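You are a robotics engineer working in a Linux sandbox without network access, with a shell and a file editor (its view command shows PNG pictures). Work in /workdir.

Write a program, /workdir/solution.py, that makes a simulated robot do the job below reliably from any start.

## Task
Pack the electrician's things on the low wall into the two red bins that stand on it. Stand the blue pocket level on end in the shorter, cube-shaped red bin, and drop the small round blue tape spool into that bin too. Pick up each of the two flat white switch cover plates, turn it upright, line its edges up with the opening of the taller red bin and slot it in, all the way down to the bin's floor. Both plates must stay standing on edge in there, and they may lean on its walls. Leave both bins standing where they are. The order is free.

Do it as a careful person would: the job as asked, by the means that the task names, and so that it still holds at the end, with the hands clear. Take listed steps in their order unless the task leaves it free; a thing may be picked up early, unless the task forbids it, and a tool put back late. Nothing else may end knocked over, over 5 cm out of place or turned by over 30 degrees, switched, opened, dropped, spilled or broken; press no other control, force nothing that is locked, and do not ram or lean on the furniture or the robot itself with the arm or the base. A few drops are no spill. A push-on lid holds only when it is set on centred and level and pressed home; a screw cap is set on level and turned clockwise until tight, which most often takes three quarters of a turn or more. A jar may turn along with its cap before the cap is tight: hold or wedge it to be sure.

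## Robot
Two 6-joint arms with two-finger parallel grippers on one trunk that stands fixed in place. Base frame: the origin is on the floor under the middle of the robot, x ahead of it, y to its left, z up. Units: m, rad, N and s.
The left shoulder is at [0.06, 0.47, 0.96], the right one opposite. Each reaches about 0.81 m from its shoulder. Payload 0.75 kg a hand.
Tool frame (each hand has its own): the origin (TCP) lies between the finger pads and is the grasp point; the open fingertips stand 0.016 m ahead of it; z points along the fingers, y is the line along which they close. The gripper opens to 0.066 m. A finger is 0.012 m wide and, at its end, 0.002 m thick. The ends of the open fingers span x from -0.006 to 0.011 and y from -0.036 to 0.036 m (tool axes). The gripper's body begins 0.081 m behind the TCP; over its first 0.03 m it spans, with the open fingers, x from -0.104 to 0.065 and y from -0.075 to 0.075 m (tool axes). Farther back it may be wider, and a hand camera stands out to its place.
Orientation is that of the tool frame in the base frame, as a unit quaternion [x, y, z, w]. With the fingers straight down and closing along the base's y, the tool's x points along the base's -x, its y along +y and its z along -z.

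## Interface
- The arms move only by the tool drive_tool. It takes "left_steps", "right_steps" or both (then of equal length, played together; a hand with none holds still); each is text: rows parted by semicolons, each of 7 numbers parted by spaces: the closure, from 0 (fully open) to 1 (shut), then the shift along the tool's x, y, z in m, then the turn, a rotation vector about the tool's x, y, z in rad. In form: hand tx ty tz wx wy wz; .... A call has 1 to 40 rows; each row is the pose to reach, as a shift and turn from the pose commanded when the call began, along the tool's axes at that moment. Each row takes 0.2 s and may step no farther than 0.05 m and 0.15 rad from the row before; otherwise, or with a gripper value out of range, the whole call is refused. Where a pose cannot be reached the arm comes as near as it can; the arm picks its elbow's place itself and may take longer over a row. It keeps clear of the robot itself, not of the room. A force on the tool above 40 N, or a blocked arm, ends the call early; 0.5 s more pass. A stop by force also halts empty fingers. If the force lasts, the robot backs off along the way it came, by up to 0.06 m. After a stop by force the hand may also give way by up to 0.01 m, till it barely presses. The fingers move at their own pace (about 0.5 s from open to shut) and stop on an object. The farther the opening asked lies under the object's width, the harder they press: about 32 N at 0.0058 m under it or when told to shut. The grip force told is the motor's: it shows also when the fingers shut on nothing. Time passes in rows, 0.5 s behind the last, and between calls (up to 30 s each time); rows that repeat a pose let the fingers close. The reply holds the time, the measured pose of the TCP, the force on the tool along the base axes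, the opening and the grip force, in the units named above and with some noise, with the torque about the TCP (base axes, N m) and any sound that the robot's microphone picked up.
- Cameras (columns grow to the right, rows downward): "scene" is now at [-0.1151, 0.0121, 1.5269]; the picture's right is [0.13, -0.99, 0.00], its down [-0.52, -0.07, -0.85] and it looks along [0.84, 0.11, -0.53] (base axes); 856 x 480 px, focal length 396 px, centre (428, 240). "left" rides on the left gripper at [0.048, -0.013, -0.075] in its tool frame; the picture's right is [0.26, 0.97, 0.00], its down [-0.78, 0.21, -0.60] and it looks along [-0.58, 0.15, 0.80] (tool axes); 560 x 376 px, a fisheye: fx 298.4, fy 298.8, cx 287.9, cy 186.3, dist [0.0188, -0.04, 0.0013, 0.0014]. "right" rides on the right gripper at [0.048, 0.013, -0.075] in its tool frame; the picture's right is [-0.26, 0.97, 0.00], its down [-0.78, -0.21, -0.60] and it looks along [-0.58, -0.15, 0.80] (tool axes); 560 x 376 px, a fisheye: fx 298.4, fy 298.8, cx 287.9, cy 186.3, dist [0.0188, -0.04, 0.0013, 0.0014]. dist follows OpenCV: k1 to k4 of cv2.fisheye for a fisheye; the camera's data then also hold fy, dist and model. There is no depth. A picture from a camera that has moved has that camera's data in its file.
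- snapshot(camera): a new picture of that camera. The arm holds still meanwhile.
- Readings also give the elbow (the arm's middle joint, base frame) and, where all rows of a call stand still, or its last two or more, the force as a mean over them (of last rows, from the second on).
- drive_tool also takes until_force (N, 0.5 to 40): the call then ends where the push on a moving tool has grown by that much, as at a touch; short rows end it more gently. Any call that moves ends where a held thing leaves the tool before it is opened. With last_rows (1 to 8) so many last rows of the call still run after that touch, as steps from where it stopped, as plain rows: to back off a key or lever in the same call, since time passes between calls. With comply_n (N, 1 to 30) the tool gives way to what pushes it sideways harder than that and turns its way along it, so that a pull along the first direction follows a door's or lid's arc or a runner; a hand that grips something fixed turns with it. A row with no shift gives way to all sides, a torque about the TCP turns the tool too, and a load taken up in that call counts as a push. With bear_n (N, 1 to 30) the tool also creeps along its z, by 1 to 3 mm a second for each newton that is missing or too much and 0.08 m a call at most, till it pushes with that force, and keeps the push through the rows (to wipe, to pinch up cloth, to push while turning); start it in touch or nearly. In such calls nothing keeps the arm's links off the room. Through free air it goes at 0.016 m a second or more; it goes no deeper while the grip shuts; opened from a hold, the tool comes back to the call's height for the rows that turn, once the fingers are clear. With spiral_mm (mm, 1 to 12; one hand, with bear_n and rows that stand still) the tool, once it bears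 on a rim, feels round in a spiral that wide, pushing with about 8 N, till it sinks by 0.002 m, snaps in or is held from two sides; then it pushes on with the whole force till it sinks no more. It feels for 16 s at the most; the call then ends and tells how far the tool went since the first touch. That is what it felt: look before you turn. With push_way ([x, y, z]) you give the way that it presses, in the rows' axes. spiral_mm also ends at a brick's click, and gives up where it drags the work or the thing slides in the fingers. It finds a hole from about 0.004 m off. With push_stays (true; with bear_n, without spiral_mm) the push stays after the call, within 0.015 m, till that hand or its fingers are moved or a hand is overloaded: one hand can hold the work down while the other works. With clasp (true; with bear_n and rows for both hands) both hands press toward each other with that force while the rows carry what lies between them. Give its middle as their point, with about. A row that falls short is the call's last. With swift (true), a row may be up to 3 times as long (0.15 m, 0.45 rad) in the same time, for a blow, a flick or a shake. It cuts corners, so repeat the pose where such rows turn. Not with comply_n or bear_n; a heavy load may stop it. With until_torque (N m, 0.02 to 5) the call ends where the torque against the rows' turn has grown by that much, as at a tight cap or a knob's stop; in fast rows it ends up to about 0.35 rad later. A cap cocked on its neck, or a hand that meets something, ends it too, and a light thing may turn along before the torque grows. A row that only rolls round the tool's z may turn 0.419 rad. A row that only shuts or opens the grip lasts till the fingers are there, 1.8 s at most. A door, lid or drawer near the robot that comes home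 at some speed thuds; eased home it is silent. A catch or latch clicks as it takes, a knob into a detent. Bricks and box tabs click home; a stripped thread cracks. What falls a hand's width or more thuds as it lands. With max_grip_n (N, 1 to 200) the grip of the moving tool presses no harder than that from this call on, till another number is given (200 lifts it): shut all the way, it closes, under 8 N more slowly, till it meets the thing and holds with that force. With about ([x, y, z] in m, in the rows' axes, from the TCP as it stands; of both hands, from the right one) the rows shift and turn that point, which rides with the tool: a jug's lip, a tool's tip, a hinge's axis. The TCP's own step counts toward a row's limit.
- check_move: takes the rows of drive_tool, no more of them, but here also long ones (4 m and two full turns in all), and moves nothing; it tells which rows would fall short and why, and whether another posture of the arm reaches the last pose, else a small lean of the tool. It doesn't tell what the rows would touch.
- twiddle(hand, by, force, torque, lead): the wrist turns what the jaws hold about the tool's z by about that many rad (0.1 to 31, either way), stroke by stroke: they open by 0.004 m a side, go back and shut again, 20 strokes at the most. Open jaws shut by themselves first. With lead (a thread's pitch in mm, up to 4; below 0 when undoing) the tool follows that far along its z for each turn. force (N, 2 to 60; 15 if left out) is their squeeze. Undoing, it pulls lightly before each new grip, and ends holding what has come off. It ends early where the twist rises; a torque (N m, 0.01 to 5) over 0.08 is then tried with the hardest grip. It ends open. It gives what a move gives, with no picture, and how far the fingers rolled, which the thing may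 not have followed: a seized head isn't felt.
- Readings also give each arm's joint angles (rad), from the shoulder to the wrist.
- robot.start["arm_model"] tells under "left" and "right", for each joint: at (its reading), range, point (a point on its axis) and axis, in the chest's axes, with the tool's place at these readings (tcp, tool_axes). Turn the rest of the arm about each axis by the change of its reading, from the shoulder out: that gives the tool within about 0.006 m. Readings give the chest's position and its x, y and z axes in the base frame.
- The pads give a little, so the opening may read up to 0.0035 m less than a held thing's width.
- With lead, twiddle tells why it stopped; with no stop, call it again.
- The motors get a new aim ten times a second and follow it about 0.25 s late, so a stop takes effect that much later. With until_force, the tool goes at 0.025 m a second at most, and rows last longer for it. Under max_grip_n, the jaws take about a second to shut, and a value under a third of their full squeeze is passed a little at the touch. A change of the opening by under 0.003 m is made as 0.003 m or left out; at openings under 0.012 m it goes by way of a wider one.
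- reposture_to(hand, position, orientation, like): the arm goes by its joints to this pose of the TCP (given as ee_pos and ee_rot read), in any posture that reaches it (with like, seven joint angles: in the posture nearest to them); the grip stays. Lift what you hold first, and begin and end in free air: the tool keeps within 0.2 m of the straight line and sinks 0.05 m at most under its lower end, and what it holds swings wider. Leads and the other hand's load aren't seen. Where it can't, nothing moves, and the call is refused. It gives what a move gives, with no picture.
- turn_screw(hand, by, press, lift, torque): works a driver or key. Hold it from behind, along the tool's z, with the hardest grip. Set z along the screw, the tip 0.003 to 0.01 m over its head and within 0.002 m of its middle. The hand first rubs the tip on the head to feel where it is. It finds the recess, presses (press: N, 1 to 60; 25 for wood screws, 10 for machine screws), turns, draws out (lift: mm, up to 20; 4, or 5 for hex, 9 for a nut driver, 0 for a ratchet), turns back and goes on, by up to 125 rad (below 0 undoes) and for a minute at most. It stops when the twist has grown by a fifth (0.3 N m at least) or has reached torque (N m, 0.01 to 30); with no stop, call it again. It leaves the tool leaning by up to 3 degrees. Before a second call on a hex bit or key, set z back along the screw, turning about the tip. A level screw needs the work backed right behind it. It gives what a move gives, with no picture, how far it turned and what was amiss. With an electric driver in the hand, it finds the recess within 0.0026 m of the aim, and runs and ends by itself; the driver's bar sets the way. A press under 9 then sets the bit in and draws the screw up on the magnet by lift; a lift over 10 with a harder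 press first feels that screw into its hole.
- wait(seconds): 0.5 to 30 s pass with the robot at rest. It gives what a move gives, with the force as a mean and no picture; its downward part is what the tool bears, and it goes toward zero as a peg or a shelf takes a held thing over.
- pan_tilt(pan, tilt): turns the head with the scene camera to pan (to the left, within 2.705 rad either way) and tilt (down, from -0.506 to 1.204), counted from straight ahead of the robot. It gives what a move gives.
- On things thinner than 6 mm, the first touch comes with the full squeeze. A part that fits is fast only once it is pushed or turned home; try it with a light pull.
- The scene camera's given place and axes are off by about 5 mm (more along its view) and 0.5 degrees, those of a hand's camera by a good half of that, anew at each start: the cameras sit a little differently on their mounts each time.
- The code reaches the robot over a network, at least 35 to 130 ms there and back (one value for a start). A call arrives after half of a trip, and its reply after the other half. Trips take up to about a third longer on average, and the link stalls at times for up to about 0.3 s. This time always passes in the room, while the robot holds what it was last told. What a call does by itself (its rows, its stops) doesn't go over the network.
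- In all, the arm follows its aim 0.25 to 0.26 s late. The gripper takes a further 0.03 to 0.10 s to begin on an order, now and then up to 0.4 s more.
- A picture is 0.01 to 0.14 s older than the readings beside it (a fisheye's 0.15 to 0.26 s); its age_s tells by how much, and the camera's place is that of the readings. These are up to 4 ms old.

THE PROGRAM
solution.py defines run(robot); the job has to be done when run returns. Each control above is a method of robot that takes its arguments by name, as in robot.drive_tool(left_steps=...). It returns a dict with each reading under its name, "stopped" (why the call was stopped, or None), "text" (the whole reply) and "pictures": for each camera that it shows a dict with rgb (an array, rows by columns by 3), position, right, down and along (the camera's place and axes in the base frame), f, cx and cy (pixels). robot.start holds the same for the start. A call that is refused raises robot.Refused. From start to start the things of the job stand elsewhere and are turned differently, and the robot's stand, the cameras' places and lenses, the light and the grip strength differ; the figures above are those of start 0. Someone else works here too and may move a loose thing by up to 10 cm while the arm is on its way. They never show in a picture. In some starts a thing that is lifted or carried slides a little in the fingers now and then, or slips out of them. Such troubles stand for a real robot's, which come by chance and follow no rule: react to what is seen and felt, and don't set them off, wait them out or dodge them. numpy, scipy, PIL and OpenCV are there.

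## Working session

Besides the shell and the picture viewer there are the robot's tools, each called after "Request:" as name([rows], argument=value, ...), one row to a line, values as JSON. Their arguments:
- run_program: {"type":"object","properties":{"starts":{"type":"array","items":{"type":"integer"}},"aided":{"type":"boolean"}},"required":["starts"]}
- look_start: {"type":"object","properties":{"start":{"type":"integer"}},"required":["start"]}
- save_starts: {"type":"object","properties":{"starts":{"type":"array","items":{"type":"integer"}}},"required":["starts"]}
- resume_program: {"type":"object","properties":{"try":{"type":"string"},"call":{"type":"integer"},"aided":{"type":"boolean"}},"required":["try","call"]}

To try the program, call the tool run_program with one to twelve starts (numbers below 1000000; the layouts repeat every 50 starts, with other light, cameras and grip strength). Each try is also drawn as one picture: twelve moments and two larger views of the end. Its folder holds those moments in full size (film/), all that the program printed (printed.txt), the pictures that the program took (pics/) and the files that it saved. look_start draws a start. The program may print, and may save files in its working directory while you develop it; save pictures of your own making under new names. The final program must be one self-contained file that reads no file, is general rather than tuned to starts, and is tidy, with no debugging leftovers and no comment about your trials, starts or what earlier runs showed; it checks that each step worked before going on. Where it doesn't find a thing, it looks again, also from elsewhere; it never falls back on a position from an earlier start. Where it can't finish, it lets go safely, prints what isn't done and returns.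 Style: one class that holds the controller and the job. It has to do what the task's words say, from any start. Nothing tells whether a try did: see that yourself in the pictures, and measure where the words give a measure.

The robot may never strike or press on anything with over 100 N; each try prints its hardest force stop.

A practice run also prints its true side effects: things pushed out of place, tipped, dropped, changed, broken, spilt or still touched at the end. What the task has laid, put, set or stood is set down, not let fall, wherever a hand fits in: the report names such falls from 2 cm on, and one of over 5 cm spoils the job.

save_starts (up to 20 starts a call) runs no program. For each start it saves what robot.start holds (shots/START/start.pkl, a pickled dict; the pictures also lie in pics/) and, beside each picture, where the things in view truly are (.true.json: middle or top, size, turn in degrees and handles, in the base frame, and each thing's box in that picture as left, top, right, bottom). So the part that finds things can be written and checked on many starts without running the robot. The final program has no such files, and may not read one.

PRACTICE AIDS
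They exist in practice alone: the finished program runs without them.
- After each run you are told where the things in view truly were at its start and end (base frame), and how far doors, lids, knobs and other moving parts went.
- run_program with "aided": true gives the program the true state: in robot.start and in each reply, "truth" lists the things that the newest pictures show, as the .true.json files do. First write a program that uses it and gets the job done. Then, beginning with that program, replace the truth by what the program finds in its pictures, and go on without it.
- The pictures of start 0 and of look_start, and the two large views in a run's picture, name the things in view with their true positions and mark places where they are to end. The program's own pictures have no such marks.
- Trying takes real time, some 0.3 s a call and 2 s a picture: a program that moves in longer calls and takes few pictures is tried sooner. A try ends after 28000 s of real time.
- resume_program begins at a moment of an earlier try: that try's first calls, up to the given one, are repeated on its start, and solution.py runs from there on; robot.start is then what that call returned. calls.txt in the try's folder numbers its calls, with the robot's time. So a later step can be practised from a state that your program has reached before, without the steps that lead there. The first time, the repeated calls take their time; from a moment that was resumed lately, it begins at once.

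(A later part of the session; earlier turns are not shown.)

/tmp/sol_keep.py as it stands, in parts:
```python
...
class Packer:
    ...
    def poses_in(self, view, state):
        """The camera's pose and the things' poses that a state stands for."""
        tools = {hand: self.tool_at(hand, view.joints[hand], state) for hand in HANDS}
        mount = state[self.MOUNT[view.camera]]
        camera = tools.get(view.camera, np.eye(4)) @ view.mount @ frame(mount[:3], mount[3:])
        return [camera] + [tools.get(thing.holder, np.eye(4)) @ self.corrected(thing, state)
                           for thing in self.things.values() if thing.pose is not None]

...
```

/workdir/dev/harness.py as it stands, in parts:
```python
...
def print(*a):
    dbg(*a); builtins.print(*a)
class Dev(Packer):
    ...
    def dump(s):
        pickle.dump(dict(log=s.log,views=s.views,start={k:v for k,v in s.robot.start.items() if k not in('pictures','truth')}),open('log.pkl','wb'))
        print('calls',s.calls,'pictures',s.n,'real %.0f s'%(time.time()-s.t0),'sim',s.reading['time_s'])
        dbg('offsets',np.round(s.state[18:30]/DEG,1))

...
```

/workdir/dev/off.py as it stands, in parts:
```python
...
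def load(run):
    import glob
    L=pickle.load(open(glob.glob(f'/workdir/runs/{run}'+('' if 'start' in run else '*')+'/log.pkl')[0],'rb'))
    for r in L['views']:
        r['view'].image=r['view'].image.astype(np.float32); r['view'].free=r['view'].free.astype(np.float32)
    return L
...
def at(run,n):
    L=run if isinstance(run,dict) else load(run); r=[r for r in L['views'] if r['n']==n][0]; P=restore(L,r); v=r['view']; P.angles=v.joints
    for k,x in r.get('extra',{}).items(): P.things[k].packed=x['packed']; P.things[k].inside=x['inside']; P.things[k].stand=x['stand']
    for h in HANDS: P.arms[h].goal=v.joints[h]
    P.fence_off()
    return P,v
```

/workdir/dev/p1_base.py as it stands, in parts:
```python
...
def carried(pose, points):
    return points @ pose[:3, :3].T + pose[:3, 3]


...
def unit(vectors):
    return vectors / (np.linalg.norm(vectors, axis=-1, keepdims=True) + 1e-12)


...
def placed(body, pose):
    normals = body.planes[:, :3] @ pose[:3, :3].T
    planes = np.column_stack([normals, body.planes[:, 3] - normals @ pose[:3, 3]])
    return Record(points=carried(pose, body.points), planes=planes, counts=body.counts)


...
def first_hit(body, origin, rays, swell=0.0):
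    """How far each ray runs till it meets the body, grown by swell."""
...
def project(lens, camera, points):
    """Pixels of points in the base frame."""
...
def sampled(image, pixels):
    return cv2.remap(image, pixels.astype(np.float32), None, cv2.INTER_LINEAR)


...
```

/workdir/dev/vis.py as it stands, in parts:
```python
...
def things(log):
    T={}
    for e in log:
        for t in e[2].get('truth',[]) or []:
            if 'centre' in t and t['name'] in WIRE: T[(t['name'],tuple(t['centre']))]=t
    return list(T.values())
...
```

Request:
run_program(starts=[109,116,115,27,128,120,123,124,125,126], aided=true)

```text
start 109: the program ran to its end; ended at 322 s after 287 calls; force stops 0; side effects: none; picture: runs/033_start109/film.png
truly, at the start (base frame, m): pocket level middle [0.589, 0.232, 0.883], turned -78.0 degrees; thread tape spool middle [0.545, -0.028, 0.878], turned 140.0 degrees; switch cover plate middle [0.559, -0.284, 0.875], turned -126.0 degrees; switch cover plate middle [0.568, -0.424, 0.875], turned -19.0 degrees; tall parts bin middle [0.572, -0.144, 0.939], turned -19.0 degrees; shed door key middle [0.531, 0.619, 0.873], turned to -0.0 degrees (shut -22.0, open 22.0); side door key middle [0.57, 0.639, 0.873], turned to 0.0 degrees (shut -22.0, open 22.0); key bunch middle [0.57, 0.557, 0.879], turned -90.0 degrees
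truly, at the end (base frame, m): pocket level middle [0.612, 0.449, 0.961], turned -153.0 degrees; parts bin top [0.582, 0.431, 0.876], turned 82.0 degrees; thread tape spool middle [0.57, 0.426, 0.882], turned -146.0 degrees; switch cover plate middle [0.577, -0.147, 0.933], turned -18.0 degrees; switch cover plate middle [0.571, -0.159, 0.933], turned -124.0 degrees; bottle cap middle [0.575, -0.69, 1.162], turned -90.0 degrees; steel water bottle middle [0.575, -0.69, 0.997], turned -90.0 degrees; sealed wire nut pack middle [0.564, -0.576, 0.906], turned -100.0 degrees; shed door key middle [0.531, 0.619, 0.873], turned to -0.0 degrees (shut -22.0, open 22.0); key bunch middle [0.57, 0.557, 0.879], turned -90.0 degrees; parts bin middle [0.582, 0.431, 0.919], turned 82.0 degrees; side door key middle [0.57, 0.639, 0.873], turned to 0.0 degrees (shut -22.0, open 22.0)
truly, parts that move: shed door key turns from -22 (shut) to 22 (open) degrees: -0 at the start, -0 to -0 on the way, -0 at the end; side door key turns from -22 (shut) to 22 (open) degrees: 0 at the start, 0 to 0 on the way, 0 at the end; front door key turns from -22 (shut) to 22 (open) degrees: 0 at the start, 0 to 0 on the way, 0 at the end
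Setback: the spool isn't where it was
calls 287 pictures 60 real 328 s sim 322.4

start 116: the program ran to its end; ended at 402 s after 323 calls; force stops 0; side effects: none; picture: runs/033_start116/film.png
truly, at the start (base frame, m): pocket level middle [0.562, 0.23, 0.883], turned -130.0 degrees; thread tape spool middle [0.594, -0.019, 0.878], turned -150.0 degrees; switch cover plate middle [0.557, -0.326, 0.875], turned -179.0 degrees; switch cover plate middle [0.56, -0.447, 0.875], turned -90.0 degrees; tall parts bin middle [0.569, -0.126, 0.939], turned 19.0 degrees
truly, at the end (base frame, m): pocket level middle [0.594, 0.372, 0.961], turned -41.0 degrees; parts bin top [0.567, 0.395, 0.876], turned -177.0 degrees; thread tape spool middle [0.55, 0.408, 0.882], turned -143.0 degrees; switch cover plate middle [0.564, -0.122, 0.933], turned -77.0 degrees; tall parts bin top [0.57, -0.126, 0.876], turned 20.0 degrees; switch cover plate middle [0.575, -0.134, 0.933], turned -103.0 degrees; bottle cap middle [0.575, -0.691, 1.162], turned -90.0 degrees; steel water bottle middle [0.575, -0.691, 0.997], turned -90.0 degrees; sealed wire nut pack middle [0.564, -0.576, 0.906], turned -100.0 degrees; shed door key middle [0.531, 0.619, 0.873], turned to -0.0 degrees (shut -22.0, open 22.0); key bunch middle [0.57, 0.557, 0.879], turned -90.0 degrees; parts bin middle [0.567, 0.395, 0.919], turned -177.0 degrees; side door key middle [0.57, 0.639, 0.873], turned to 0.0 degrees (shut -22.0, open 22.0)
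truly, parts that move: shed door key turns from -22 (shut) to 22 (open) degrees: -0 at the start, -0 to -0 on the way, -0 at the end; side door key turns from -22 (shut) to 22 (open) degrees: 0 at the start, 0 to 0 on the way, 0 at the end; front door key turns from -22 (shut) to 22 (open) degrees: 0 at the start, 0 to 0 on the way, 0 at the end
calls 323 pictures 68 real 416 s sim 401.7

start 115: the program ran to its end; ended at 486 s after 412 calls; force stops 0; side effects: none; picture: runs/033_start115/film.png
truly, at the start (base frame, m): pocket level middle [0.572, 0.197, 0.883], turned -88.0 degrees; thread tape spool middle [0.596, 0.027, 0.878], turned -145.0 degrees; switch cover plate middle [0.557, -0.323, 0.875], turned -2.0 degrees; switch cover plate middle [0.56, -0.447, 0.875], turned -90.0 degrees; tall parts bin middle [0.589, -0.13, 0.939], turned -90.0 degrees
truly, at the end (base frame, m): pocket level middle [0.569, 0.34, 0.961], turned 62.0 degrees; parts bin top [0.588, 0.367, 0.876], turned 2.0 degrees; thread tape spool middle [0.595, 0.38, 0.882], turned -173.0 degrees; switch cover plate middle [0.604, -0.137, 0.93], turned 179.0 degrees; tall parts bin top [0.587, -0.131, 0.876], turned -91.0 degrees; switch cover plate middle [0.575, -0.131, 0.933], turned -174.0 degrees; bottle cap middle [0.575, -0.691, 1.162], turned -90.0 degrees; steel water bottle middle [0.575, -0.691, 0.997], turned -90.0 degrees; shed door key middle [0.531, 0.619, 0.873], turned to -0.0 degrees (shut -22.0, open 22.0); sealed wire nut pack middle [0.564, -0.576, 0.906], turned -100.0 degrees; key bunch middle [0.57, 0.557, 0.879], turned -90.0 degrees; side door key middle [0.57, 0.639, 0.873], turned to 0.0 degrees (shut -22.0, open 22.0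); parts bin middle [0.588, 0.367, 0.919], turned 2.0 degrees; front door key middle [0.609, 0.619, 0.873], turned to 0.0 degrees (shut -22.0, open 22.0)
truly, parts that move: shed door key turns from -22 (shut) to 22 (open) degrees: -0 at the start, -0 to -0 on the way, -0 at the end; side door key turns from -22 (shut) to 22 (open) degrees: 0 at the start, 0 to 0 on the way, 0 at the end; front door key turns from -22 (shut) to 22 (open) degrees: 0 at the start, 0 to 0 on the way, 0 at the end
Setback: the level isn't where it was
Setback: the level isn't where it was
Setback: the second plate isn't where it was
Setback: the second plate isn't where it was
calls 412 pictures 92 real 487 s sim 485.8

start 27: the program ran to its end; ended at 476 s after 414 calls; force stops 0; side effects: none; picture: runs/033_start27/film.png
truly, at the start (base frame, m): pocket level middle [0.535, 0.306, 0.883], turned -83.0 degrees; thread tape spool middle [0.599, 0.137, 0.878], turned -150.0 degrees; switch cover plate middle [0.55, -0.23, 0.875], turned -90.0 degrees; switch cover plate middle [0.56, -0.347, 0.875], turned -90.0 degrees; bottle cap middle [0.575, -0.59, 1.162], turned -90.0 degrees; steel water bottle middle [0.575, -0.59, 0.997], turned -90.0 degrees; sealed wire nut pack middle [0.564, -0.476, 0.906], turned -100.0 degrees; tall parts bin middle [0.579, -0.007, 0.939], turned -128.0 degrees
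truly, at the end (base frame, m): pocket level middle [0.581, 0.536, 0.961], turned -125.0 degrees; parts bin top [0.558, 0.512, 0.876], turned -95.0 degrees; thread tape spool middle [0.547, 0.498, 0.882], turned -72.0 degrees; bottle cap middle [0.575, -0.59, 1.162], turned -90.0 degrees; steel water bottle middle [0.575, -0.59, 0.997], turned -90.0 degrees; parts bin middle [0.558, 0.512, 0.919], turned -95.0 degrees; sealed wire nut pack middle [0.564, -0.476, 0.906], turned -100.0 degrees; shed door key middle [0.531, 0.719, 0.873], turned to -0.0 degrees (shut -22.0, open 22.0); key bunch middle [0.57, 0.657, 0.879], turned -90.0 degrees; brad box middle [0.575, -0.782, 0.939], turned -62.0 degrees; pin nail box middle [0.585, -0.7, 0.881], turned 10.0 degrees
truly, parts that move: shed door key turns from -22 (shut) to 22 (open) degrees: -0 at the start, -0 to -0 on the way, -0 at the end; front door key turns from -22 (shut) to 22 (open) degrees: 0 at the start, 0 to 0 on the way, 0 at the end; side door key turns from -22 (shut) to 22 (open) degrees: 0 at the start, 0 to 0 on the way, 0 at the end
Setback: the left arm was stopped: stopped in row 6 (left hand): the held thing left the tool; the commanded pose is now the measured one
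Setback: the second plate doesn't get to the wall's edge
Setback: the second plate has turned in the fingers
calls 414 pictures 99 real 505 s sim 475.7

start 128: the program ran to its end; ended at 324 s after 255 calls; force stops 0; side effects: none; picture: runs/033_start128/film.png
truly, at the start (base frame, m): pocket level middle [0.568, 0.386, 0.883], turned -141.0 degrees; thread tape spool middle [0.583, 0.144, 0.878], turned 174.0 degrees; switch cover plate middle [0.578, -0.133, 0.875], turned -156.0 degrees; switch cover plate middle [0.571, -0.344, 0.875], turned 172.0 degrees; bottle cap middle [0.575, -0.59, 1.162], turned -90.0 degrees; steel water bottle middle [0.575, -0.59, 0.997], turned -90.0 degrees; sealed wire nut pack middle [0.564, -0.476, 0.906], turned -100.0 degrees; tall parts bin middle [0.586, 0.027, 0.939], turned -80.0 degrees; parts bin middle [0.585, 0.53, 0.919], turned 177.0 degrees
truly, at the end (base frame, m): pocket level middle [0.615, 0.55, 0.961], turned 27.0 degrees; parts bin top [0.586, 0.53, 0.876], turned 176.0 degrees; thread tape spool middle [0.57, 0.519, 0.882], turned -117.0 degrees; switch cover plate middle [0.59, 0.034, 0.933], turned 103.0 degrees; switch cover plate middle [0.595, 0.005, 0.931], turned -80.0 degrees; bottle cap middle [0.575, -0.59, 1.162], turned -90.0 degrees; steel water bottle middle [0.575, -0.59, 0.997], turned -90.0 degrees; sealed wire nut pack middle [0.564, -0.476, 0.906], turned -100.0 degrees; parts bin middle [0.586, 0.53, 0.919], turned 176.0 degrees; shed door key middle [0.531, 0.719, 0.873], turned to -0.0 degrees (shut -22.0, open 22.0); key bunch middle [0.57, 0.657, 0.879], turned -90.0 degrees; brad box middle [0.575, -0.782, 0.939], turned -62.0 degrees;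 pin nail box middle [0.585, -0.7, 0.881], turned 10.0 degrees
truly, parts that move: shed door key turns from -22 (shut) to 22 (open) degrees: -0 at the start, -0 to -0 on the way, -0 at the end; front door key turns from -22 (shut) to 22 (open) degrees: 0 at the start, 0 to 0 on the way, 0 at the end; side door key turns from -22 (shut) to 22 (open) degrees: 0 at the start, 0 to 0 on the way, 0 at the end
calls 255 pictures 53 real 314 s sim 324.0

start 120: the program ran to its end; ended at 552 s after 461 calls; force stops 0; side effects: none; picture: runs/033_start120/film.png
truly, at the start (base frame, m): pocket level middle [0.556, 0.284, 0.883], turned -93.0 degrees; thread tape spool middle [0.567, 0.056, 0.878], turned -144.0 degrees; switch cover plate middle [0.545, -0.298, 0.875], turned 90.0 degrees; tall parts bin top [0.563, -0.102, 0.876], turned -78.0 degrees; switch cover plate middle [0.56, -0.447, 0.875], turned -90.0 degrees; bottle cap middle [0.575, -0.69, 1.162], turned -90.0 degrees; sealed wire nut pack middle [0.564, -0.576, 0.906], turned -100.0 degrees; steel water bottle middle [0.575, -0.69, 0.997], turned -90.0 degrees; shed door key middle [0.531, 0.619, 0.873], turned to -0.0 degrees (shut -22.0, open 22.0); side door key middle [0.57, 0.639, 0.873], turned to 0.0 degrees (shut -22.0, open 22.0); key bunch middle [0.57, 0.557, 0.879], turned -90.0 degrees
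truly, at the end (base frame, m): pocket level middle [0.608, 0.416, 0.961], turned 143.0 degrees; parts bin top [0.585, 0.44, 0.876], turned -179.0 degrees; thread tape spool middle [0.575, 0.451, 0.882], turned -147.0 degrees; switch cover plate middle [0.561, -0.104, 0.933], turned 38.0 degrees; tall parts bin top [0.56, -0.102, 0.876], turned -78.0 degrees; switch cover plate middle [0.556, -0.086, 0.933], turned -83.0 degrees; bottle cap middle [0.575, -0.69, 1.162], turned -90.0 degrees; steel water bottle middle [0.575, -0.69, 0.997], turned -90.0 degrees; sealed wire nut pack middle [0.564, -0.576, 0.906], turned -100.0 degrees; shed door key middle [0.531, 0.619, 0.873], turned to -0.0 degrees (shut -22.0, open 22.0); key bunch middle [0.57, 0.557, 0.879], turned -90.0 degrees; parts bin middle [0.585, 0.44, 0.919], turned -179.0 degrees; side door key middle [0.57, 0.639, 0.873], turned to 0.0 degrees (shut -22.0, open 22.0)
truly, parts that move: shed door key turns from -22 (shut) to 22 (open) degrees: -0 at the start, -0 to -0 on the way, -0 at the end; side door key turns from -22 (shut) to 22 (open) degrees: 0 at the start, 0 to 0 on the way, 0 at the end; front door key turns from -22 (shut) to 22 (open) degrees: 0 at the start, 0 to 0 on the way, 0 at the end
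Setback: the level isn't where it was
Setback: the level has shifted
calls 461 pictures 108 real 569 s sim 552.0

start 123: the program ran to its end; ended at 512 s after 426 calls; force stops 0; side effects: none; picture: runs/033_start123/film.png
truly, at the start (base frame, m): pocket level middle [0.575, 0.262, 0.883], turned 106.0 degrees; thread tape spool middle [0.56, -0.038, 0.878], turned -164.0 degrees; switch cover plate middle [0.55, -0.33, 0.875], turned -90.0 degrees; switch cover plate middle [0.56, -0.447, 0.875], turned -90.0 degrees; tall parts bin middle [0.554, -0.196, 0.939], turned 78.0 degrees; shed door key middle [0.531, 0.619, 0.873], turned to -0.0 degrees (shut -22.0, open 22.0); side door key middle [0.57, 0.639, 0.873], turned to 0.0 degrees (shut -22.0, open 22.0); key bunch middle [0.57, 0.557, 0.879], turned -90.0 degrees
truly, at the end (base frame, m): pocket level middle [0.588, 0.395, 0.961], turned -54.0 degrees; parts bin top [0.571, 0.419, 0.876], turned -91.0 degrees; thread tape spool middle [0.561, 0.433, 0.882], turned -172.0 degrees; switch cover plate middle [0.55, -0.33, 0.875], turned -90.0 degrees; tall parts bin top [0.554, -0.196, 0.876], turned 78.0 degrees; switch cover plate middle [0.56, -0.447, 0.875], turned -90.0 degrees; bottle cap middle [0.575, -0.691, 1.162], turned -90.0 degrees; steel water bottle middle [0.575, -0.691, 0.997], turned -90.0 degrees; sealed wire nut pack middle [0.564, -0.576, 0.906], turned -100.0 degrees; shed door key middle [0.531, 0.619, 0.873], turned to -0.0 degrees (shut -22.0, open 22.0); parts bin middle [0.571, 0.419, 0.919], turned -91.0 degrees; key bunch middle [0.57, 0.557, 0.879], turned -90.0 degrees; side door key middle [0.57, 0.639, 0.873], turned to 0.0 degrees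 (shut -22.0, open 22.0)
truly, parts that move: shed door key turns from -22 (shut) to 22 (open) degrees: -0 at the start, -0 to -0 on the way, -0 at the end; side door key turns from -22 (shut) to 22 (open) degrees: 0 at the start, 0 to 0 on the way, 0 at the end; front door key turns from -22 (shut) to 22 (open) degrees: 0 at the start, 0 to 0 on the way, 0 at the end
Setback: the second plate isn't where it was
Setback: the second plate isn't where it was
Setback: the second plate isn't where it was
Setback: the second plate isn't where it was
Setback: the second plate isn't where it was
Setback: the first plate isn't where it was
Setback: the first plate isn't where it was
Setback: the first plate isn't where it was
Setback: the first plate isn't where it was
Setback: the first plate isn't where it was
Setback: the second plate isn't where it was
Setback: the second plate isn't where it was
Setback: the second plate isn't where it was
Setback: the second plate isn't where it was
Setback: the second plate isn't where it was
Setback: the first plate isn't where it was
Setback: the first plate isn't where it was
Setback: the first plate isn't where it was
Setback: the first plate isn't where it was
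Setback: the first plate isn't where it was
Not done: the first plate isn't packed.
Not done: the second plate isn't packed.
calls 426 pictures 92 real 486 s sim 512.0

start 124: the program ran to its end; ended at 503 s after 415 calls; force stops 0; side effects: none; picture: runs/033_start124/film.png
truly, at the start (base frame, m): pocket level middle [0.588, 0.228, 0.883], turned -96.0 degrees; thread tape spool middle [0.592, 0.05, 0.878], turned 126.0 degrees; switch cover plate middle [0.558, -0.317, 0.875], turned 157.0 degrees; switch cover plate middle [0.56, -0.447, 0.875], turned -90.0 degrees; tall parts bin middle [0.562, -0.181, 0.939], turned -149.0 degrees; parts bin middle [0.558, 0.415, 0.919], turned 0.0 degrees
truly, at the end (base frame, m): pocket level middle [0.582, 0.392, 0.961], turned 125.0 degrees; parts bin top [0.559, 0.415, 0.876], turned 0.0 degrees; thread tape spool middle [0.544, 0.43, 0.882], turned 127.0 degrees; switch cover plate middle [0.558, -0.317, 0.875], turned 157.0 degrees; tall parts bin top [0.562, -0.181, 0.876], turned -149.0 degrees; switch cover plate middle [0.56, -0.447, 0.875], turned -90.0 degrees; bottle cap middle [0.575, -0.691, 1.162], turned -90.0 degrees; steel water bottle middle [0.575, -0.691, 0.997], turned -90.0 degrees; shed door key middle [0.531, 0.619, 0.873], turned to -0.0 degrees (shut -22.0, open 22.0); sealed wire nut pack middle [0.564, -0.576, 0.906], turned -100.0 degrees; parts bin middle [0.559, 0.415, 0.919], turned 0.0 degrees; key bunch middle [0.57, 0.557, 0.879], turned -90.0 degrees; side door key middle [0.57, 0.639, 0.873], turned to 0.0 degrees (shut -22.0, open 22.0)
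truly, parts that move: shed door key turns from -22 (shut) to 22 (open) degrees: -0 at the start, -0 to -0 on the way, -0 at the end; side door key turns from -22 (shut) to 22 (open) degrees: 0 at the start, 0 to 0 on the way, 0 at the end; front door key turns from -22 (shut) to 22 (open) degrees: 0 at the start, 0 to 0 on the way, 0 at the end
Setback: the cube bin isn't where it was
Setback: the second plate isn't where it was
Setback: the second plate isn't where it was
Setback: the second plate isn't where it was
Setback: the second plate isn't where it was
Setback: the second plate isn't where it was
Setback: the first plate isn't where it was
Setback: the first plate isn't where it was
Setback: the first plate isn't where it was
Setback: the first plate isn't where it was
Setback: the first plate isn't where it was
Setback: the second plate isn't where it was
Setback: the second plate isn't where it was
Setback: the second plate isn't where it was
Setback: the second plate isn't where it was
Setback: the second plate isn't where it was
Setback: the first plate isn't where it was
Setback: the first plate isn't where it was
Setback: the first plate isn't where it was
Setback: the first plate isn't where it was
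Setback: the first plate isn't where it was
Not done: the first plate isn't packed.
Not done: the second plate isn't packed.
calls 415 pictures 90 real 449 s sim 502.9

start 125: the program ran to its end; ended at 434 s after 359 calls; force stops 0; side effects: none; picture: runs/033_start125/film.png
truly, at the start (base frame, m): pocket level middle [0.56, 0.247, 0.883], turned -82.0 degrees; thread tape spool middle [0.539, 0.116, 0.878], turned -95.0 degrees; switch cover plate middle [0.55, -0.33, 0.875], turned -90.0 degrees; switch cover plate middle [0.56, -0.447, 0.875], turned -90.0 degrees; tall parts bin middle [0.573, -0.192, 0.939], turned -145.0 degrees; shed door key middle [0.531, 0.619, 0.873], turned to -0.0 degrees (shut -22.0, open 22.0); side door key middle [0.57, 0.639, 0.873], turned to 0.0 degrees (shut -22.0, open 22.0); key bunch middle [0.57, 0.557, 0.879], turned -90.0 degrees
truly, at the end (base frame, m): pocket level middle [0.596, 0.399, 0.961], turned 35.0 degrees; parts bin top [0.563, 0.411, 0.876], turned -72.0 degrees; thread tape spool middle [0.551, 0.417, 0.882], turned -78.0 degrees; switch cover plate middle [0.575, -0.195, 0.933], turned 54.0 degrees; tall parts bin top [0.573, -0.192, 0.876], turned -145.0 degrees; switch cover plate middle [0.567, -0.182, 0.933], turned -46.0 degrees; bottle cap middle [0.575, -0.691, 1.162], turned -90.0 degrees; steel water bottle middle [0.575, -0.691, 0.997], turned -90.0 degrees; sealed wire nut pack middle [0.566, -0.576, 0.906], turned -103.0 degrees; shed door key middle [0.531, 0.619, 0.873], turned to -0.0 degrees (shut -22.0, open 22.0); parts bin middle [0.563, 0.411, 0.919], turned -72.0 degrees; key bunch middle [0.57, 0.557, 0.879], turned -90.0 degrees; side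 door key middle [0.57, 0.639, 0.873], turned to 0.0 degrees (shut -22.0, open 22.0)
truly, parts that move: shed door key turns from -22 (shut) to 22 (open) degrees: -0 at the start, -0 to -0 on the way, -0 at the end; side door key turns from -22 (shut) to 22 (open) degrees: 0 at the start, 0 to 0 on the way, 0 at the end; front door key turns from -22 (shut) to 22 (open) degrees: 0 at the start, 0 to 0 on the way, 0 at the end
calls 359 pictures 81 real 422 s sim 434.1

start 126: the program ran to its end; ended at 456 s after 390 calls; force stops 0; side effects: none; picture: runs/033_start126/film.png
truly, at the start (base frame, m): pocket level middle [0.567, 0.225, 0.883], turned -36.0 degrees; thread tape spool middle [0.548, 0.081, 0.878], turned 180.0 degrees; switch cover plate middle [0.574, -0.28, 0.875], turned 95.0 degrees; switch cover plate middle [0.56, -0.447, 0.875], turned -90.0 degrees; tall parts bin middle [0.577, -0.085, 0.939], turned 152.0 degrees; parts bin middle [0.558, 0.366, 0.919], turned -162.0 degrees
truly, at the end (base frame, m): pocket level middle [0.538, 0.339, 0.961], turned 33.0 degrees; parts bin top [0.558, 0.366, 0.876], turned -162.0 degrees; thread tape spool middle [0.562, 0.381, 0.882], turned -115.0 degrees; switch cover plate middle [0.576, -0.081, 0.933], turned 84.0 degrees; switch cover plate middle [0.591, -0.088, 0.933], turned 143.0 degrees; bottle cap middle [0.575, -0.69, 1.162], turned -90.0 degrees; steel water bottle middle [0.575, -0.69, 0.997], turned -90.0 degrees; shed door key middle [0.531, 0.619, 0.873], turned to -0.0 degrees (shut -22.0, open 22.0); sealed wire nut pack middle [0.564, -0.576, 0.906], turned -100.0 degrees; key bunch middle [0.57, 0.557, 0.879], turned -90.0 degrees; parts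 bin middle [0.558, 0.366, 0.919], turned -162.0 degrees; side door key middle [0.57, 0.639, 0.873], turned to 0.0 degrees (shut -22.0, open 22.0)
truly, parts that move: shed door key turns from -22 (shut) to 22 (open) degrees: -0 at the start, -0 to -0 on the way, -0 at the end; side door key turns from -22 (shut) to 22 (open) degrees: 0 at the start, 0 to 0 on the way, 0 at the end; front door key turns from -22 (shut) to 22 (open) degrees: 0 at the start, 0 to 0 on the way, 0 at the end
Setback: the level isn't where it was
calls 390 pictures 90 real 436 s sim 456.3
```

```bash
cd /workdir/runs; for s in 123 124; do echo == $s; awk '/SPOOL blue/{f=1} f' 033_start$s/debug.txt | head -24 | cut -c1-250; done
```

```text
== 123
   SPOOL blue 0.129
   c109 gap 0.066 -> 0.0660
 v22 c112 right sur 5 wall 0.97/58; tall 0.85/102 (8,3,1,0°); firs 0.01/75 (8,-3,-0,1°); seco 0.00/106 (11,0,-0,-0°);
 v23 c115 right sur 17 tall 0.87/124 (5,2,0,0°); firs 0.99/28 (8,-1,-0,0°); seco 0.94/108 (8,1,-0,0°);
  PLAN second plate 2.8s ('cl 0.0101', array([ 0.29,  0.42,  1.43, -0.09,  1.05,  0.33]), '', '')
   RECONSIDER v24 second plate 0.00/0.00/93 False moved 0 mm 0°
Setback: the second plate isn't where it was
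 v25 c126 scene sur 6 wall 0.90/44; tall 0.75/61; cube 0.93/46 (6,7,1,1°); leve 0.89/25 (6,7,0,-25°); firs 0.79/35 (8,-1,-0,-0°); seco 0.57/37 (9,1,-0,-0°);
   DISTRUST right
   c127 gap 0.066 -> 0.0660
 v26 c130 right sur 1 wall 0.99/33; tall 0.96/92 (8,2,0,-0°); firs 0.00/103 (8,-1,-0,-0°); seco 0.00/118 (9,1,-0,-0°);
   RECONSIDER v27 second plate 0.00/0.00/113 False moved 0 mm 0°
Setback: the second plate isn't where it was
 v28 c140 scene sur 1 wall 0.91/44; tall 0.82/61; cube 0.96/46 (7,8,1,0°); leve 0.80/24 (6,8,0,69°); firs 0.80/35 (7,-1,-0,0°); seco 0.60/37 (9,1,-0,-0°);
   DISTRUST right
   c141 gap 0.066 -> 0.0660
 v29 c144 right sur 0 wall 0.98/58; tall 0.90/97 (7,2,0,-0°); firs 0.00/66 (7,-1,-0,0°); seco 0.00/103 (9,1,-0,-0°);
 v30 c147 right sur 2 tall 0.89/123 (5,2,0,-0°); firs 0.93/29 (7,-1,-0,0°); seco 0.95/110 (7,1,-0,0°);
  PLAN second plate 5.2s ('cl 0.0101', array([ 0.29,  0.41,  1.44, -0.09,  1.05,  0.33]), '', '')
   RECONSIDER v31 second plate 0.00/0.00/92 False moved 0 mm 0°
Setback: the second plate isn't where it was
 v32 c158 scene sur 2 wall 0.91/44; tall 0.76/60; cube 0.97/46 (7,8,1,0°); leve 0.85/25 (7,8,0,68°); firs 0.77/35 (7,-0,-0,-0°); seco 0.56/37 (8,2,-0,-0°);
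   DISTRUST right
   c159 gap 0.066 -> 0.0660
== 124
   SPOOL blue 0.108
   c135 gap 0.066 -> 0.0660
 v29 c138 right sur 3 wall 0.97/51; tall 0.93/108 (3,7,1,0°); firs 0.11/83 (2,6,-0,0°); seco 0.06/95 (3,7,-0,0°);
   RECONSIDER v30 second plate 0.00/0.00/94 False moved 0 mm 0°
Setback: the second plate isn't where it was
 v31 c148 scene sur 3 wall 0.96/42; tall 0.79/64; cube 0.74/48 (1,8,1,0°); leve 0.53/25 (8,7,-0,51°); firs 0.93/36 (2,6,-0,0°); seco 0.53/35 (3,6,-0,0°);
   DISTRUST right
   c149 gap 0.066 -> 0.0660
 v32 c152 right sur 0 wall 1.00/29; tall 0.93/97 (3,7,1,1°); firs 0.00/104 (2,6,-0,0°); seco 0.00/113 (3,6,-0,0°);
   RECONSIDER v33 second plate 0.03/0.01/84 False moved 0 mm 0°
Setback: the second plate isn't where it was
 v34 c162 scene sur 0 wall 0.96/42; tall 0.79/64; cube 0.72/46 (1,8,1,-0°); leve 0.37/29 (10,3,-0,33°); firs 0.94/36 (2,5,-0,0°); seco 0.53/35 (3,6,-0,0°);
   DISTRUST right
   c163 gap 0.066 -> 0.0660
 v35 c166 right sur 0 wall 0.97/49; tall 0.93/104 (3,6,1,0°); firs 0.00/83 (2,5,-0,0°); seco 0.00/96 (3,6,-0,0°);
   RECONSIDER v36 second plate 0.00/0.00/93 False moved 0 mm 0°
Setback: the second plate isn't where it was
 v37 c176 scene sur 0 wall 0.96/42; tall 0.79/64; cube 0.72/46 (1,7,1,-0°); leve 0.38/29 (10,3,-0,32°); firs 0.93/36 (2,4,-0,0°); seco 0.54/35 (3,5,-0,0°);
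   DISTRUST right
   c177 gap 0.066 -> 0.0660
 v38 c180 right sur 0 wall 1.00/28; tall 0.93/97 (3,5,1,1°); firs 0.00/103 (2,4,-0,0°); seco 0.00/112 (3,5,-0,0°);
   RECONSIDER v39 second plate 0.00/0.00/84 False moved 0 mm 0°
Setback: the second plate isn't where it was
 v40 c190 scene sur 0 wall 0.96/42; tall 0.80/64; cube 0.70/46 (1,7,1,-1°); leve 0.38/29 (10,2,-0,32°); firs 0.93/36 (2,3,-0,0°); seco 0.54/35 (3,4,-0,0°);
```

```bash
cd /workdir/dev; cat > /tmp/v.py <<'EOF'
exec(open('/workdir/dev/off.py').read())
ims=[]
for run,ns in (('033_start123',(22,23,24)),('033_start124',(29,30,33))):
    L=load(run); row=[]
    for n in ns:
        P,v=at(L,n); cam,*poses=P.poses_in(v,P.state)
        pl=P.plates[1]; px=project(v.lens,cam,carried(pl.pose,np.array([[x,y,0.003] for x in(-.03,.03) for y in(-.02,.02)])))
        w=project(v.lens,cam,carried(P.wall.pose,np.array([[.05,-.385,0.]])))
        print(run,n,'plate',sampled(v.image,px[None])[0].mean(0),'wall',sampled(v.image,w[None])[0,0],'max',v.image.reshape(-1,3).max(0))
        row.append(np.clip(v.image,0,255).astype(np.uint8)[...,::-1])
    ims.append(np.hstack(row))
cv2.imwrite('/tmp/a.png',cv2.resize(np.vstack(ims),None,fx=.8,fy=.8))
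EOF
python3 /tmp/v.py
```

```text
033_start123 22 plate [107.4   94.09  71.75] wall [110.74  97.32  75.51] max [199.88 185.5  154.  ]
033_start123 23 plate [145.65 136.56 126.95] wall [140.74 133.47 126.43] max [232.5  201.5  159.75]
033_start123 24 plate [78.79 65.6  50.37] wall [105.7   89.17  68.1 ] max [195.75 172.5  142.38]
033_start124 29 plate [136.56 121.16  92.79] wall [93.98 83.25 59.29] max [246.12 251.   221.75]
033_start124 30 plate [106.7   87.76  66.8 ] wall [98.41 82.7  63.61] max [192.12 177.12 145.62]
033_start124 33 plate [107.66  94.42  74.48] wall [140.26 127.04 101.04] max [251.62 248.38 210.25]
```

View /tmp/a.png

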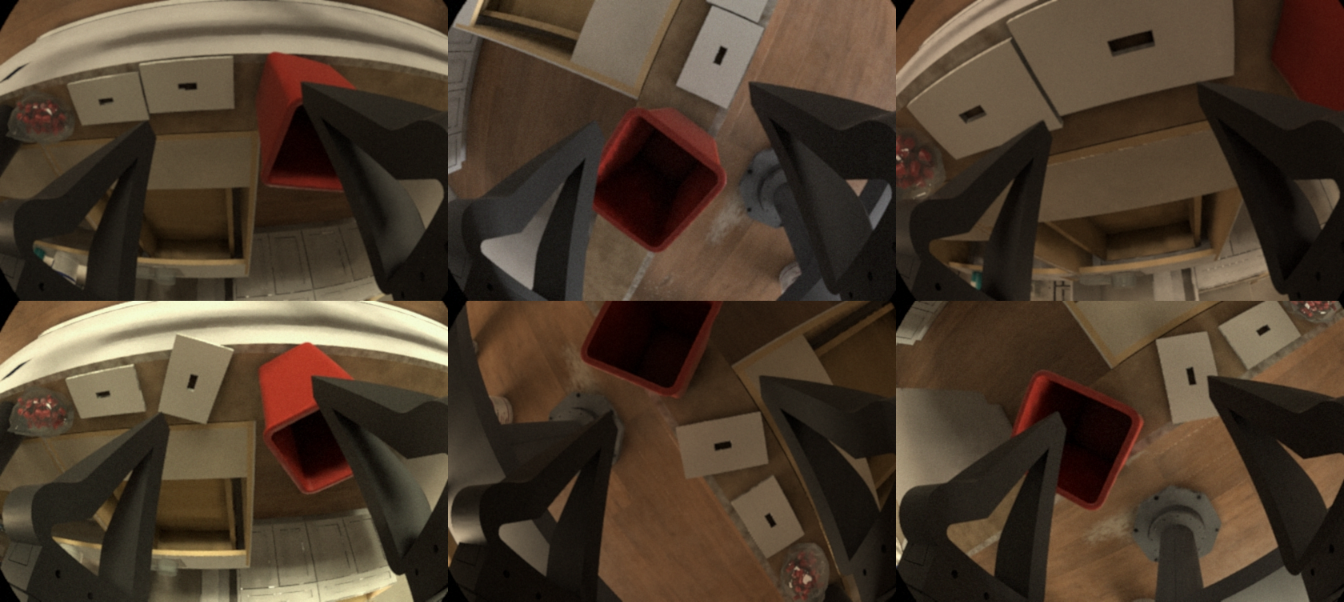

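```bash
cd /workdir/dev; ls ../runs/033_start123/pics | head -8; ls ../runs/033_start123/pics/*.png | wc -l; cat > t50.py <<'EOF'
exec(open('off.py').read())
import glob,os
def raws(run):
    return sorted(glob.glob(f'/workdir/runs/{run}/pics/*.png'))
if __name__=='__main__':
  run='033_start123'; L=load(run); F=raws(run); print(len(F),len(L['views']),[os.path.basename(f) for f in F[:12]],[r['view'].camera for r in L['views'][:8]])
  print(re.findall(r' v(\d+) c(\d+)',open(f'/workdir/runs/{run}/debug.txt').read())[:8]) if (re:=__import__('re')) else 0
EOF
python3 t50.py
```

```text
000_left.json
000_left.png
000_right.json
000_right.png
000_scene.json
000_scene.png
003_left.json
003_left.png
95
95 92 ['000_left.png', '000_right.png', '000_scene.png', '003_left.png', '008_right.png', '011_scene.png', '016_left.png', '019_left.png', '024_left.png', '028_left.png', '031_left.png', '036_left.png'] ['left', 'right', 'scene', 'left', 'left', 'left', 'left', 'left']
[('03', '10'), ('04', '14'), ('05', '17'), ('06', '21'), ('07', '24'), ('08', '27'), ('09', '31'), ('10', '38')]
```

```bash
cd /workdir/dev; cat > t50.py <<'EOF'
exec(open('off.py').read())
import glob,os
def raws(run):
    return [f for f in sorted(glob.glob(f'/workdir/runs/{run}/pics/*.png')) if not os.path.basename(f).startswith('000')]
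def table(run):
    """raw colours of free wood, plates, per view; and the gain that was used"""
    L=load(run); F=raws(run); out=[]
    if len(F)!=len(L['views']): return out
    for r,f in zip(L['views'],F):
        if r['things']['wall'][0] is None: continue
        P,v=at(L,r['n']); raw=cv2.imread(f)[...,::-1].astype(np.float32)
        gain=v.image.reshape(-1,3).sum(0)/raw.reshape(-1,3).sum(0)
        cam,*poses=P.poses_in(v,P.state); eye=cam[:3,3]
        along=cam[1,3]*(v.camera!='scene')+np.linspace(-.35,.35,100)
        spots=carried(P.wall.pose,np.array([[x,y,0] for x in (.035,.06,.085) for y in along]))
        px=project(v.lens,cam,spots)[None]; free=sampled(v.free,px)[0]>.99
        known=[t for t in P.things.values() if t.pose is not None]
        hid=np.zeros(len(spots),bool)
        for t,p in zip(known[1:],poses[1:]): hid|=np.isfinite(first_hit(placed(t.model.body,p),eye,unit(spots-eye),.006))
        rgb=sampled(raw,px)[0]+1
        pl=[]
        for t in P.plates:
            if t.pose is not None and not t.holder and not t.packed:
                q=project(v.lens,cam,carried(t.pose,np.array([[x,y,0.003] for x in(-.04,-.02,.02,.04) for y in(-.02,0,.02)])))[None]
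                pl+=list(sampled(raw,q)[sampled(v.free,q)>.99]+1)
        out.append(dict(n=r['n'],cam=v.camera,gain=gain,rgb=rgb,free=free,hid=hid,plate=np.median(pl,0) if len(pl)>5 else None,z=cam[2,3],y=spots[:,1],span=P.span))
    return out
if __name__=='__main__':
    runs=sorted(os.path.basename(d) for a in sys.argv[2:] for d in glob.glob(f'/workdir/runs/{a}*'))
    pickle.dump({r:table(r) for r in runs},open(sys.argv[1],'wb'))
EOF
python3 t50.py /tmp/w1.pkl 026 027 & python3 t50.py /tmp/w2.pkl 028 033 025; wait; cat > t51.py <<'EOF'
import pickle,numpy as np
np.set_printoptions(precision=2,suppress=True,linewidth=200)
D={**pickle.load(open('/tmp/w1.pkl','rb')),**pickle.load(open('/tmp/w2.pkl','rb'))}
if __name__=='__main__':
  for run,T in sorted(D.items()):
    s=run[:3]+run[9:].ljust(4)
    for cam in ('scene','left','right'):
        t=[x for x in T if x['cam']==cam]
        w=[np.median(x['rgb'][x['free']&~x['hid']],0) for x in t if (x['free']&~x['hid']).sum()>30 and x['z']>.952]
        p=[x['plate'] for x in t if x['plate'] is not None]
        if not w: continue
        w=np.array(w); g=np.array([x['gain'] for x in t]); gr=g[:,2]/g[:,0]
        s+=' | w %.2f G %3.0f-%3.0f'%(np.median(w[:,0]/w[:,2]),*np.percentile(w[:,1],(10,90)))
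        if cam!='left' and p: p=np.array(p); s+=' p %.2f'%np.median(p[:,0]/p[:,2])
        s+=' g %.2f-%.2f'%(gr.min()/np.median(gr),gr.max()/np.median(gr))
    print(s)
EOF
python3 t51.py
```

```text
02517   | w 1.49 G  49- 50 p 1.04 g 0.99-1.01 | w 1.21 G  65- 83 g 1.00-1.00 | w 1.45 G  61- 74 p 1.02 g 0.94-1.03
02518   | w 1.63 G  58- 59 p 1.14 g 1.00-1.01 | w 1.50 G  68- 95 g 0.98-1.02 | w 1.58 G  65- 87 p 1.10 g 0.92-1.02
02520   | w 1.71 G  47- 49 p 1.19 g 0.99-1.01 | w 1.49 G  57- 70 g 1.00-1.06 | w 1.66 G  59- 87 p 1.17 g 0.90-1.03
02522   | w 1.50 G  51- 58 p 1.05 g 0.98-1.01 | w 1.44 G  61- 87 g 0.95-1.05 | w 1.45 G  58- 80 p 1.02 g 0.98-1.03
02525   | w 1.61 G  49- 50 p 1.15 g 0.99-1.01 | w 1.55 G  71- 93 g 0.95-1.01 | w 1.67 G  68- 94 p 1.19 g 0.97-1.11
02528   | w 1.52 G  54- 57 p 1.07 g 0.99-1.02 | w 1.48 G  70- 88 g 0.99-1.03 | w 1.49 G  81- 98 p 1.06 g 0.99-1.03
02529   | w 1.75 G  61- 62 p 1.22 g 0.98-1.01 | w 1.65 G  67- 75 g 0.96-1.04 | w 1.69 G 101-122 p 1.19 g 0.84-1.02
02578   | w 1.68 G  51- 54 p 1.16 g 0.99-1.04 | w 1.58 G  53- 66 g 0.95-1.03 | w 1.53 G  73- 80 p 1.10 g 0.98-1.03
02629   | w 1.74 G  60- 62 p 1.24 g 0.98-1.01 | w 1.64 G  64- 73 g 0.95-1.02 | w 1.67 G  92-130 p 1.19 g 0.86-1.07
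02650   | w 1.71 G  46- 47 p 1.18 g 0.99-1.02 | w 1.56 G  61- 85 g 0.97-1.01 | w 1.78 G  61- 88 p 1.24 g 0.85-1.04
02653   | w 1.37 G  52- 54 p 0.97 g 0.99-1.02 | w 1.49 G  59- 76 g 0.99-1.06 | w 1.76 G  69- 84 p 1.24 g 0.98-1.02
02654   | w 1.75 G  54- 55 p 1.22 g 0.99-1.01 | w 1.49 G  67- 76 g 0.95-1.01 | w 1.49 G  65- 83 p 1.07 g 0.93-1.04
02668   | w 1.48 G  53- 55 p 1.04 g 0.99-1.01 | w 1.50 G  61- 83 g 0.98-1.02 | w 1.42 G  72- 84 p 1.01 g 0.97-1.02
02670   | w 1.38 G  60- 61 p 0.98 g 0.99-1.00 | w 1.13 G  74- 96 g 1.00-1.00 | w 1.32 G  69-108 p 0.94 g 0.98-1.01
02677   | w 1.62 G  47- 47 p 1.12 g 0.97-1.01 | w 1.62 G  49- 62 g 0.93-1.03 | w 1.52 G  51- 68 p 1.08 g 0.88-1.07
02678   | w 1.70 G  50- 54 p 1.20 g 0.98-1.03 | w 1.61 G  53- 65 g 0.96-1.02 | w 1.54 G  70- 77 p 1.09 g 0.98-1.01
027101  | w 1.66 G  50- 50 p 1.14 g 0.99-1.00 | w 1.61 G  54- 73 g 0.96-1.10 | w 1.73 G  53- 67 p 1.22 g 0.83-1.03
027102  | w 1.59 G  59- 60 p 1.12 g 0.99-1.01 | w 1.48 G  63- 82 g 0.97-1.03 | w 1.65 G  69- 86 p 1.16 g 0.88-1.03
027105  | w 1.53 G  53- 54 p 1.07 g 0.99-1.01 | w 1.49 G  67- 79 g 0.96-1.03 | w 1.53 G  57- 80 p 1.08 g 0.92-1.03
027106  | w 1.47 G  58- 60 p 1.04 g 1.00-1.01 | w 1.49 G  78- 99 g 0.96-1.08 | w 1.65 G  72-100 p 1.15 g 0.91-1.05
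027107  | w 1.57 G  59- 61 p 1.10 g 1.00-1.01 | w 1.64 G  73- 92 g 0.98-1.02 | w 1.57 G  77- 95 p 1.13 g 0.88-1.04
027109  | w 1.78 G  58- 59 p 1.24 g 0.99-1.02 | w 1.47 G  79- 88 g 0.94-1.01 | w 1.58 G  64- 86 p 1.11 g 0.96-1.04
027110  | w 1.72 G  48- 51 p 1.18 g 0.99-1.00 | w 1.84 G  55- 75 g 0.95-1.02 | w 1.57 G  73- 86 p 1.12 g 0.95-1.02
027111  | w 1.60 G  56- 58 p 1.12 g 0.99-1.02 | w 1.38 G  90-106 g 0.99-1.03 | w 1.52 G  86-116 p 1.07 g 0.93-1.06
027112  | w 1.78 G  58- 59 p 1.23 g 1.00-1.01 | w 1.54 G  74- 89 g 0.94-1.03 | w 1.74 G  77- 95 p 1.21 g 0.88-1.04
027127  | w 1.51 G  52- 53 p 1.05 g 0.99-1.01 | w 1.53 G  49- 70 g 0.97-1.03 | w 1.39 G  69- 85 p 0.99 g 0.98-1.02
028109  | w 1.78 G  58- 59 p 1.24 g 0.99-1.01 | w 1.48 G  77- 90 g 0.95-1.01 | w 1.58 G  68- 88 p 1.11 g 0.97-1.03
028113  | w 1.54 G  62- 64 p 1.11 g 0.99-1.01 | w 1.33 G  58- 80 g 0.98-1.02 | w 1.53 G  68- 88 p 1.07 g 0.88-1.04
028114  | w 1.69 G  55- 57 p 1.17 g 0.99-1.01 | w 1.56 G  68- 78 g 0.96-1.03 | w 1.63 G  59- 87 p 1.17 g 0.90-1.05
028115  | w 1.67 G  54- 55 p 1.16 g 0.99-1.01 | w 1.54 G  70- 84 g 0.92-1.06 | w 1.58 G  60- 82 p 1.11 g 0.89-1.04
028116  | w 1.83 G  49- 50 p 1.24 g 0.99-1.03 | w 1.90 G  57- 77 g 0.99-1.02 | w 1.76 G  66- 84 p 1.23 g 0.85-1.02
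028119  | w 1.62 G  56- 57 p 1.14 g 0.99-1.01 | w 1.42 G  54- 86 g 0.98-1.04 | w 1.53 G  65- 85 p 1.09 g 0.92-1.06
028121  | w 1.59 G  52- 53 p 1.11 g 0.98-1.01 | w 1.47 G  55- 72 g 0.94-1.02 | w 1.42 G  64- 91 p 1.04 g 0.97-1.04
02822   | w 1.50 G  56- 58 p 1.05 g 0.99-1.02 | w 1.43 G  65- 83 g 0.97-1.05 | w 1.44 G  58- 81 p 1.01 g 0.96-1.04
02823   | w 1.59 G  56- 57 p 1.13 g 1.00-1.00 | w 1.52 G  62- 76 g 0.95-1.02 | w 1.42 G  73- 92 p 1.03 g 0.98-1.10
02827   | w 1.64 G  50- 52 p 1.13 g 0.99-1.01 | w 1.77 G  51- 71 g 0.98-1.03 | w 1.70 G  73- 82 p 1.18 g 0.94-1.07
033109  | w 1.78 G  57- 59 p 1.26 g 0.99-1.01 | w 1.43 G  78- 88 g 0.98-1.04 | w 1.57 G  64- 90 p 1.11 g 0.96-1.03
033115  | w 1.67 G  52- 55 p 1.16 g 0.97-1.01 | w 1.48 G  62- 81 g 0.96-1.05 | w 1.57 G  64- 79 p 1.11 g 0.91-1.05
033116  | w 1.84 G  48- 50 p 1.25 g 0.99-1.01 | w 1.89 G  58- 72 g 0.99-1.03 | w 1.76 G  64- 86 p 1.24 g 0.90-1.03
033120  | w 1.63 G  49- 51 p 1.12 g 0.94-1.01 | w 1.59 G  61- 75 g 0.94-1.07 | w 1.65 G  58- 73 p 1.16 g 0.87-1.03
033123  | w 1.69 G  55- 55 p 1.20 g 0.99-1.01 | w 1.54 G  61- 76 g 1.00-1.03 | w 1.64 G  56- 67 p 1.27 g 0.95-1.38
033124  | w 1.93 G  47- 47 p 1.33 g 0.99-1.01 | w 1.68 G  53- 65 g 0.98-1.06 | w 1.70 G  59- 68 p 1.32 g 0.96-1.34
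033125  | w 1.53 G  63- 64 p 1.12 g 0.99-1.01 | w 1.45 G  69- 90 g 0.98-1.05 | w 1.42 G  71- 98 p 1.03 g 0.96-1.08
033126  | w 1.61 G  51- 53 p 1.12 g 0.99-1.01 | w 1.66 G  56- 70 g 0.95-1.03 | w 1.61 G  68- 95 p 1.15 g 0.88-1.03
033128  | w 1.50 G  47- 48 p 1.05 g 0.98-1.01 | w 1.31 G  58- 69 g 0.98-1.02 | w 1.50 G  71- 79 p 1.06 g 0.97-1.01
03327   | w 1.64 G  50- 52 p 1.12 g 0.97-1.01 | w 1.76 G  51- 73 g 0.95-1.04 | w 1.68 G  69- 91 p 1.18 g 0.95-1.02
```

```bash
cd /workdir/dev; cat > t52.py <<'EOF'
from t51 import *
WOOD=np.array([100,82,63.])
def old(x):
    rgb=x['rgb'][x['free']]; return rgb[(rgb[:,0]>1.25*rgb[:,2])&(rgb[:,0]<1.45*rgb[:,1])&(rgb[:,1]>25)]
def new(x,hide=True,pc=75,k=.85,red=1.6):
    rgb=x['rgb'][x['free']&~(x['hid']&hide)]; rgb=rgb[(rgb[:,0]<red*rgb[:,1])&(rgb[:,1]>25)&(rgb[:,0]>rgb[:,2])]
    if len(rgb)<10: return rgb
    w=rgb[:,0]/rgb[:,2]; return rgb[w>k*np.percentile(w,pc)]
for name,f,least in (('old',old,40),('new',new,40),('new30',new,30),('nohide',lambda x:new(x,False),40),('nohide85',lambda x:new(x,False,85),40),('85',lambda x:new(x,True,85),40),('red1.45',lambda x:new(x,red=1.45),40)):
    P=[];G=[];miss=0;never=0;B=[];worst=[]
    for run,T in D.items():
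        for cam in ('scene','left','right'):
            g=None; gs=[]
            for x in (x for x in T if x['cam']==cam):
                w=f(x)
                if len(w)>least and x['z']>.952: g=WOOD/np.median(w,0); gs.append(g)
                else: miss+=1
                if g is None: never+=1; continue
                if x['plate'] is not None and cam!='left': p=x['plate']*g; P.append(p[0]/p[2]); B.append(p[1]); worst.append((p[0]/p[2],run,x['n']))
            if gs: r=np.array([g[2]/g[0] for g in gs]); G+=list(r/np.median(r))
    print(name.ljust(9),'plate r/b',np.percentile(P,(0,1,50,95,99,100)),'gain',np.percentile(G,(0,1,99,100)),'plate G',np.percentile(B,(1,50,99)).round(),'kept',miss,'never',never,[w[1][:3]+w[1][9:]+':%d'%w[2] for w in sorted(worst)[-3:]])
a=np.array([np.median(x['rgb'][x['free']&~x['hid']],0) for T in D.values() for x in T if (x['free']&~x['hid']).sum()>60 and x['z']>.952]); print('wood r/g',np.percentile(a[:,0]/a[:,1],(0,1,50,99,100)))
EOF
python3 t52.py
```

```text
old       plate r/b [1.04 1.06 1.12 1.32 1.58 3.13] gain [0.83 0.9  1.1  1.38] plate G [ 88. 144. 216.] kept 1176 never 36 ['033128:27', '027101:17', '02517:20']
new       plate r/b [1.03 1.06 1.11 1.16 1.26 3.18] gain [0.81 0.95 1.03 1.08] plate G [ 99. 139. 184.] kept 1691 never 48 ['033128:27', '027101:17', '02517:20']
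new30     plate r/b [1.03 1.05 1.11 1.16 1.24 3.14] gain [0.81 0.94 1.04 1.08] plate G [100. 140. 191.] kept 1350 never 4 ['033128:27', '027101:17', '02517:20']
nohide    plate r/b [0.99 1.06 1.11 1.22 1.6  3.13] gain [0.69 0.71 1.07 1.16] plate G [ 82. 144. 215.] kept 1129 never 0 ['033128:27', '027101:17', '02517:20']
nohide85  plate r/b [0.99 1.04 1.1  1.16 1.58 3.12] gain [0.68 0.94 1.05 1.11] plate G [ 86. 144. 207.] kept 1220 never 0 ['033128:27', '027101:17', '02517:20']
85        plate r/b [1.03 1.06 1.11 1.14 1.18 3.18] gain [0.91 0.96 1.03 1.07] plate G [ 99. 139. 179.] kept 1719 never 48 ['033128:27', '027101:17', '02517:20']
red1.45   plate r/b [1.03 1.06 1.11 1.15 1.3  3.18] gain [0.78 0.95 1.03 1.08] plate G [ 99. 138. 185.] kept 1750 never 100 ['033128:27', '027101:17', '02517:20']
wood r/g [0.94 1.1  1.24 1.44 1.56]
```

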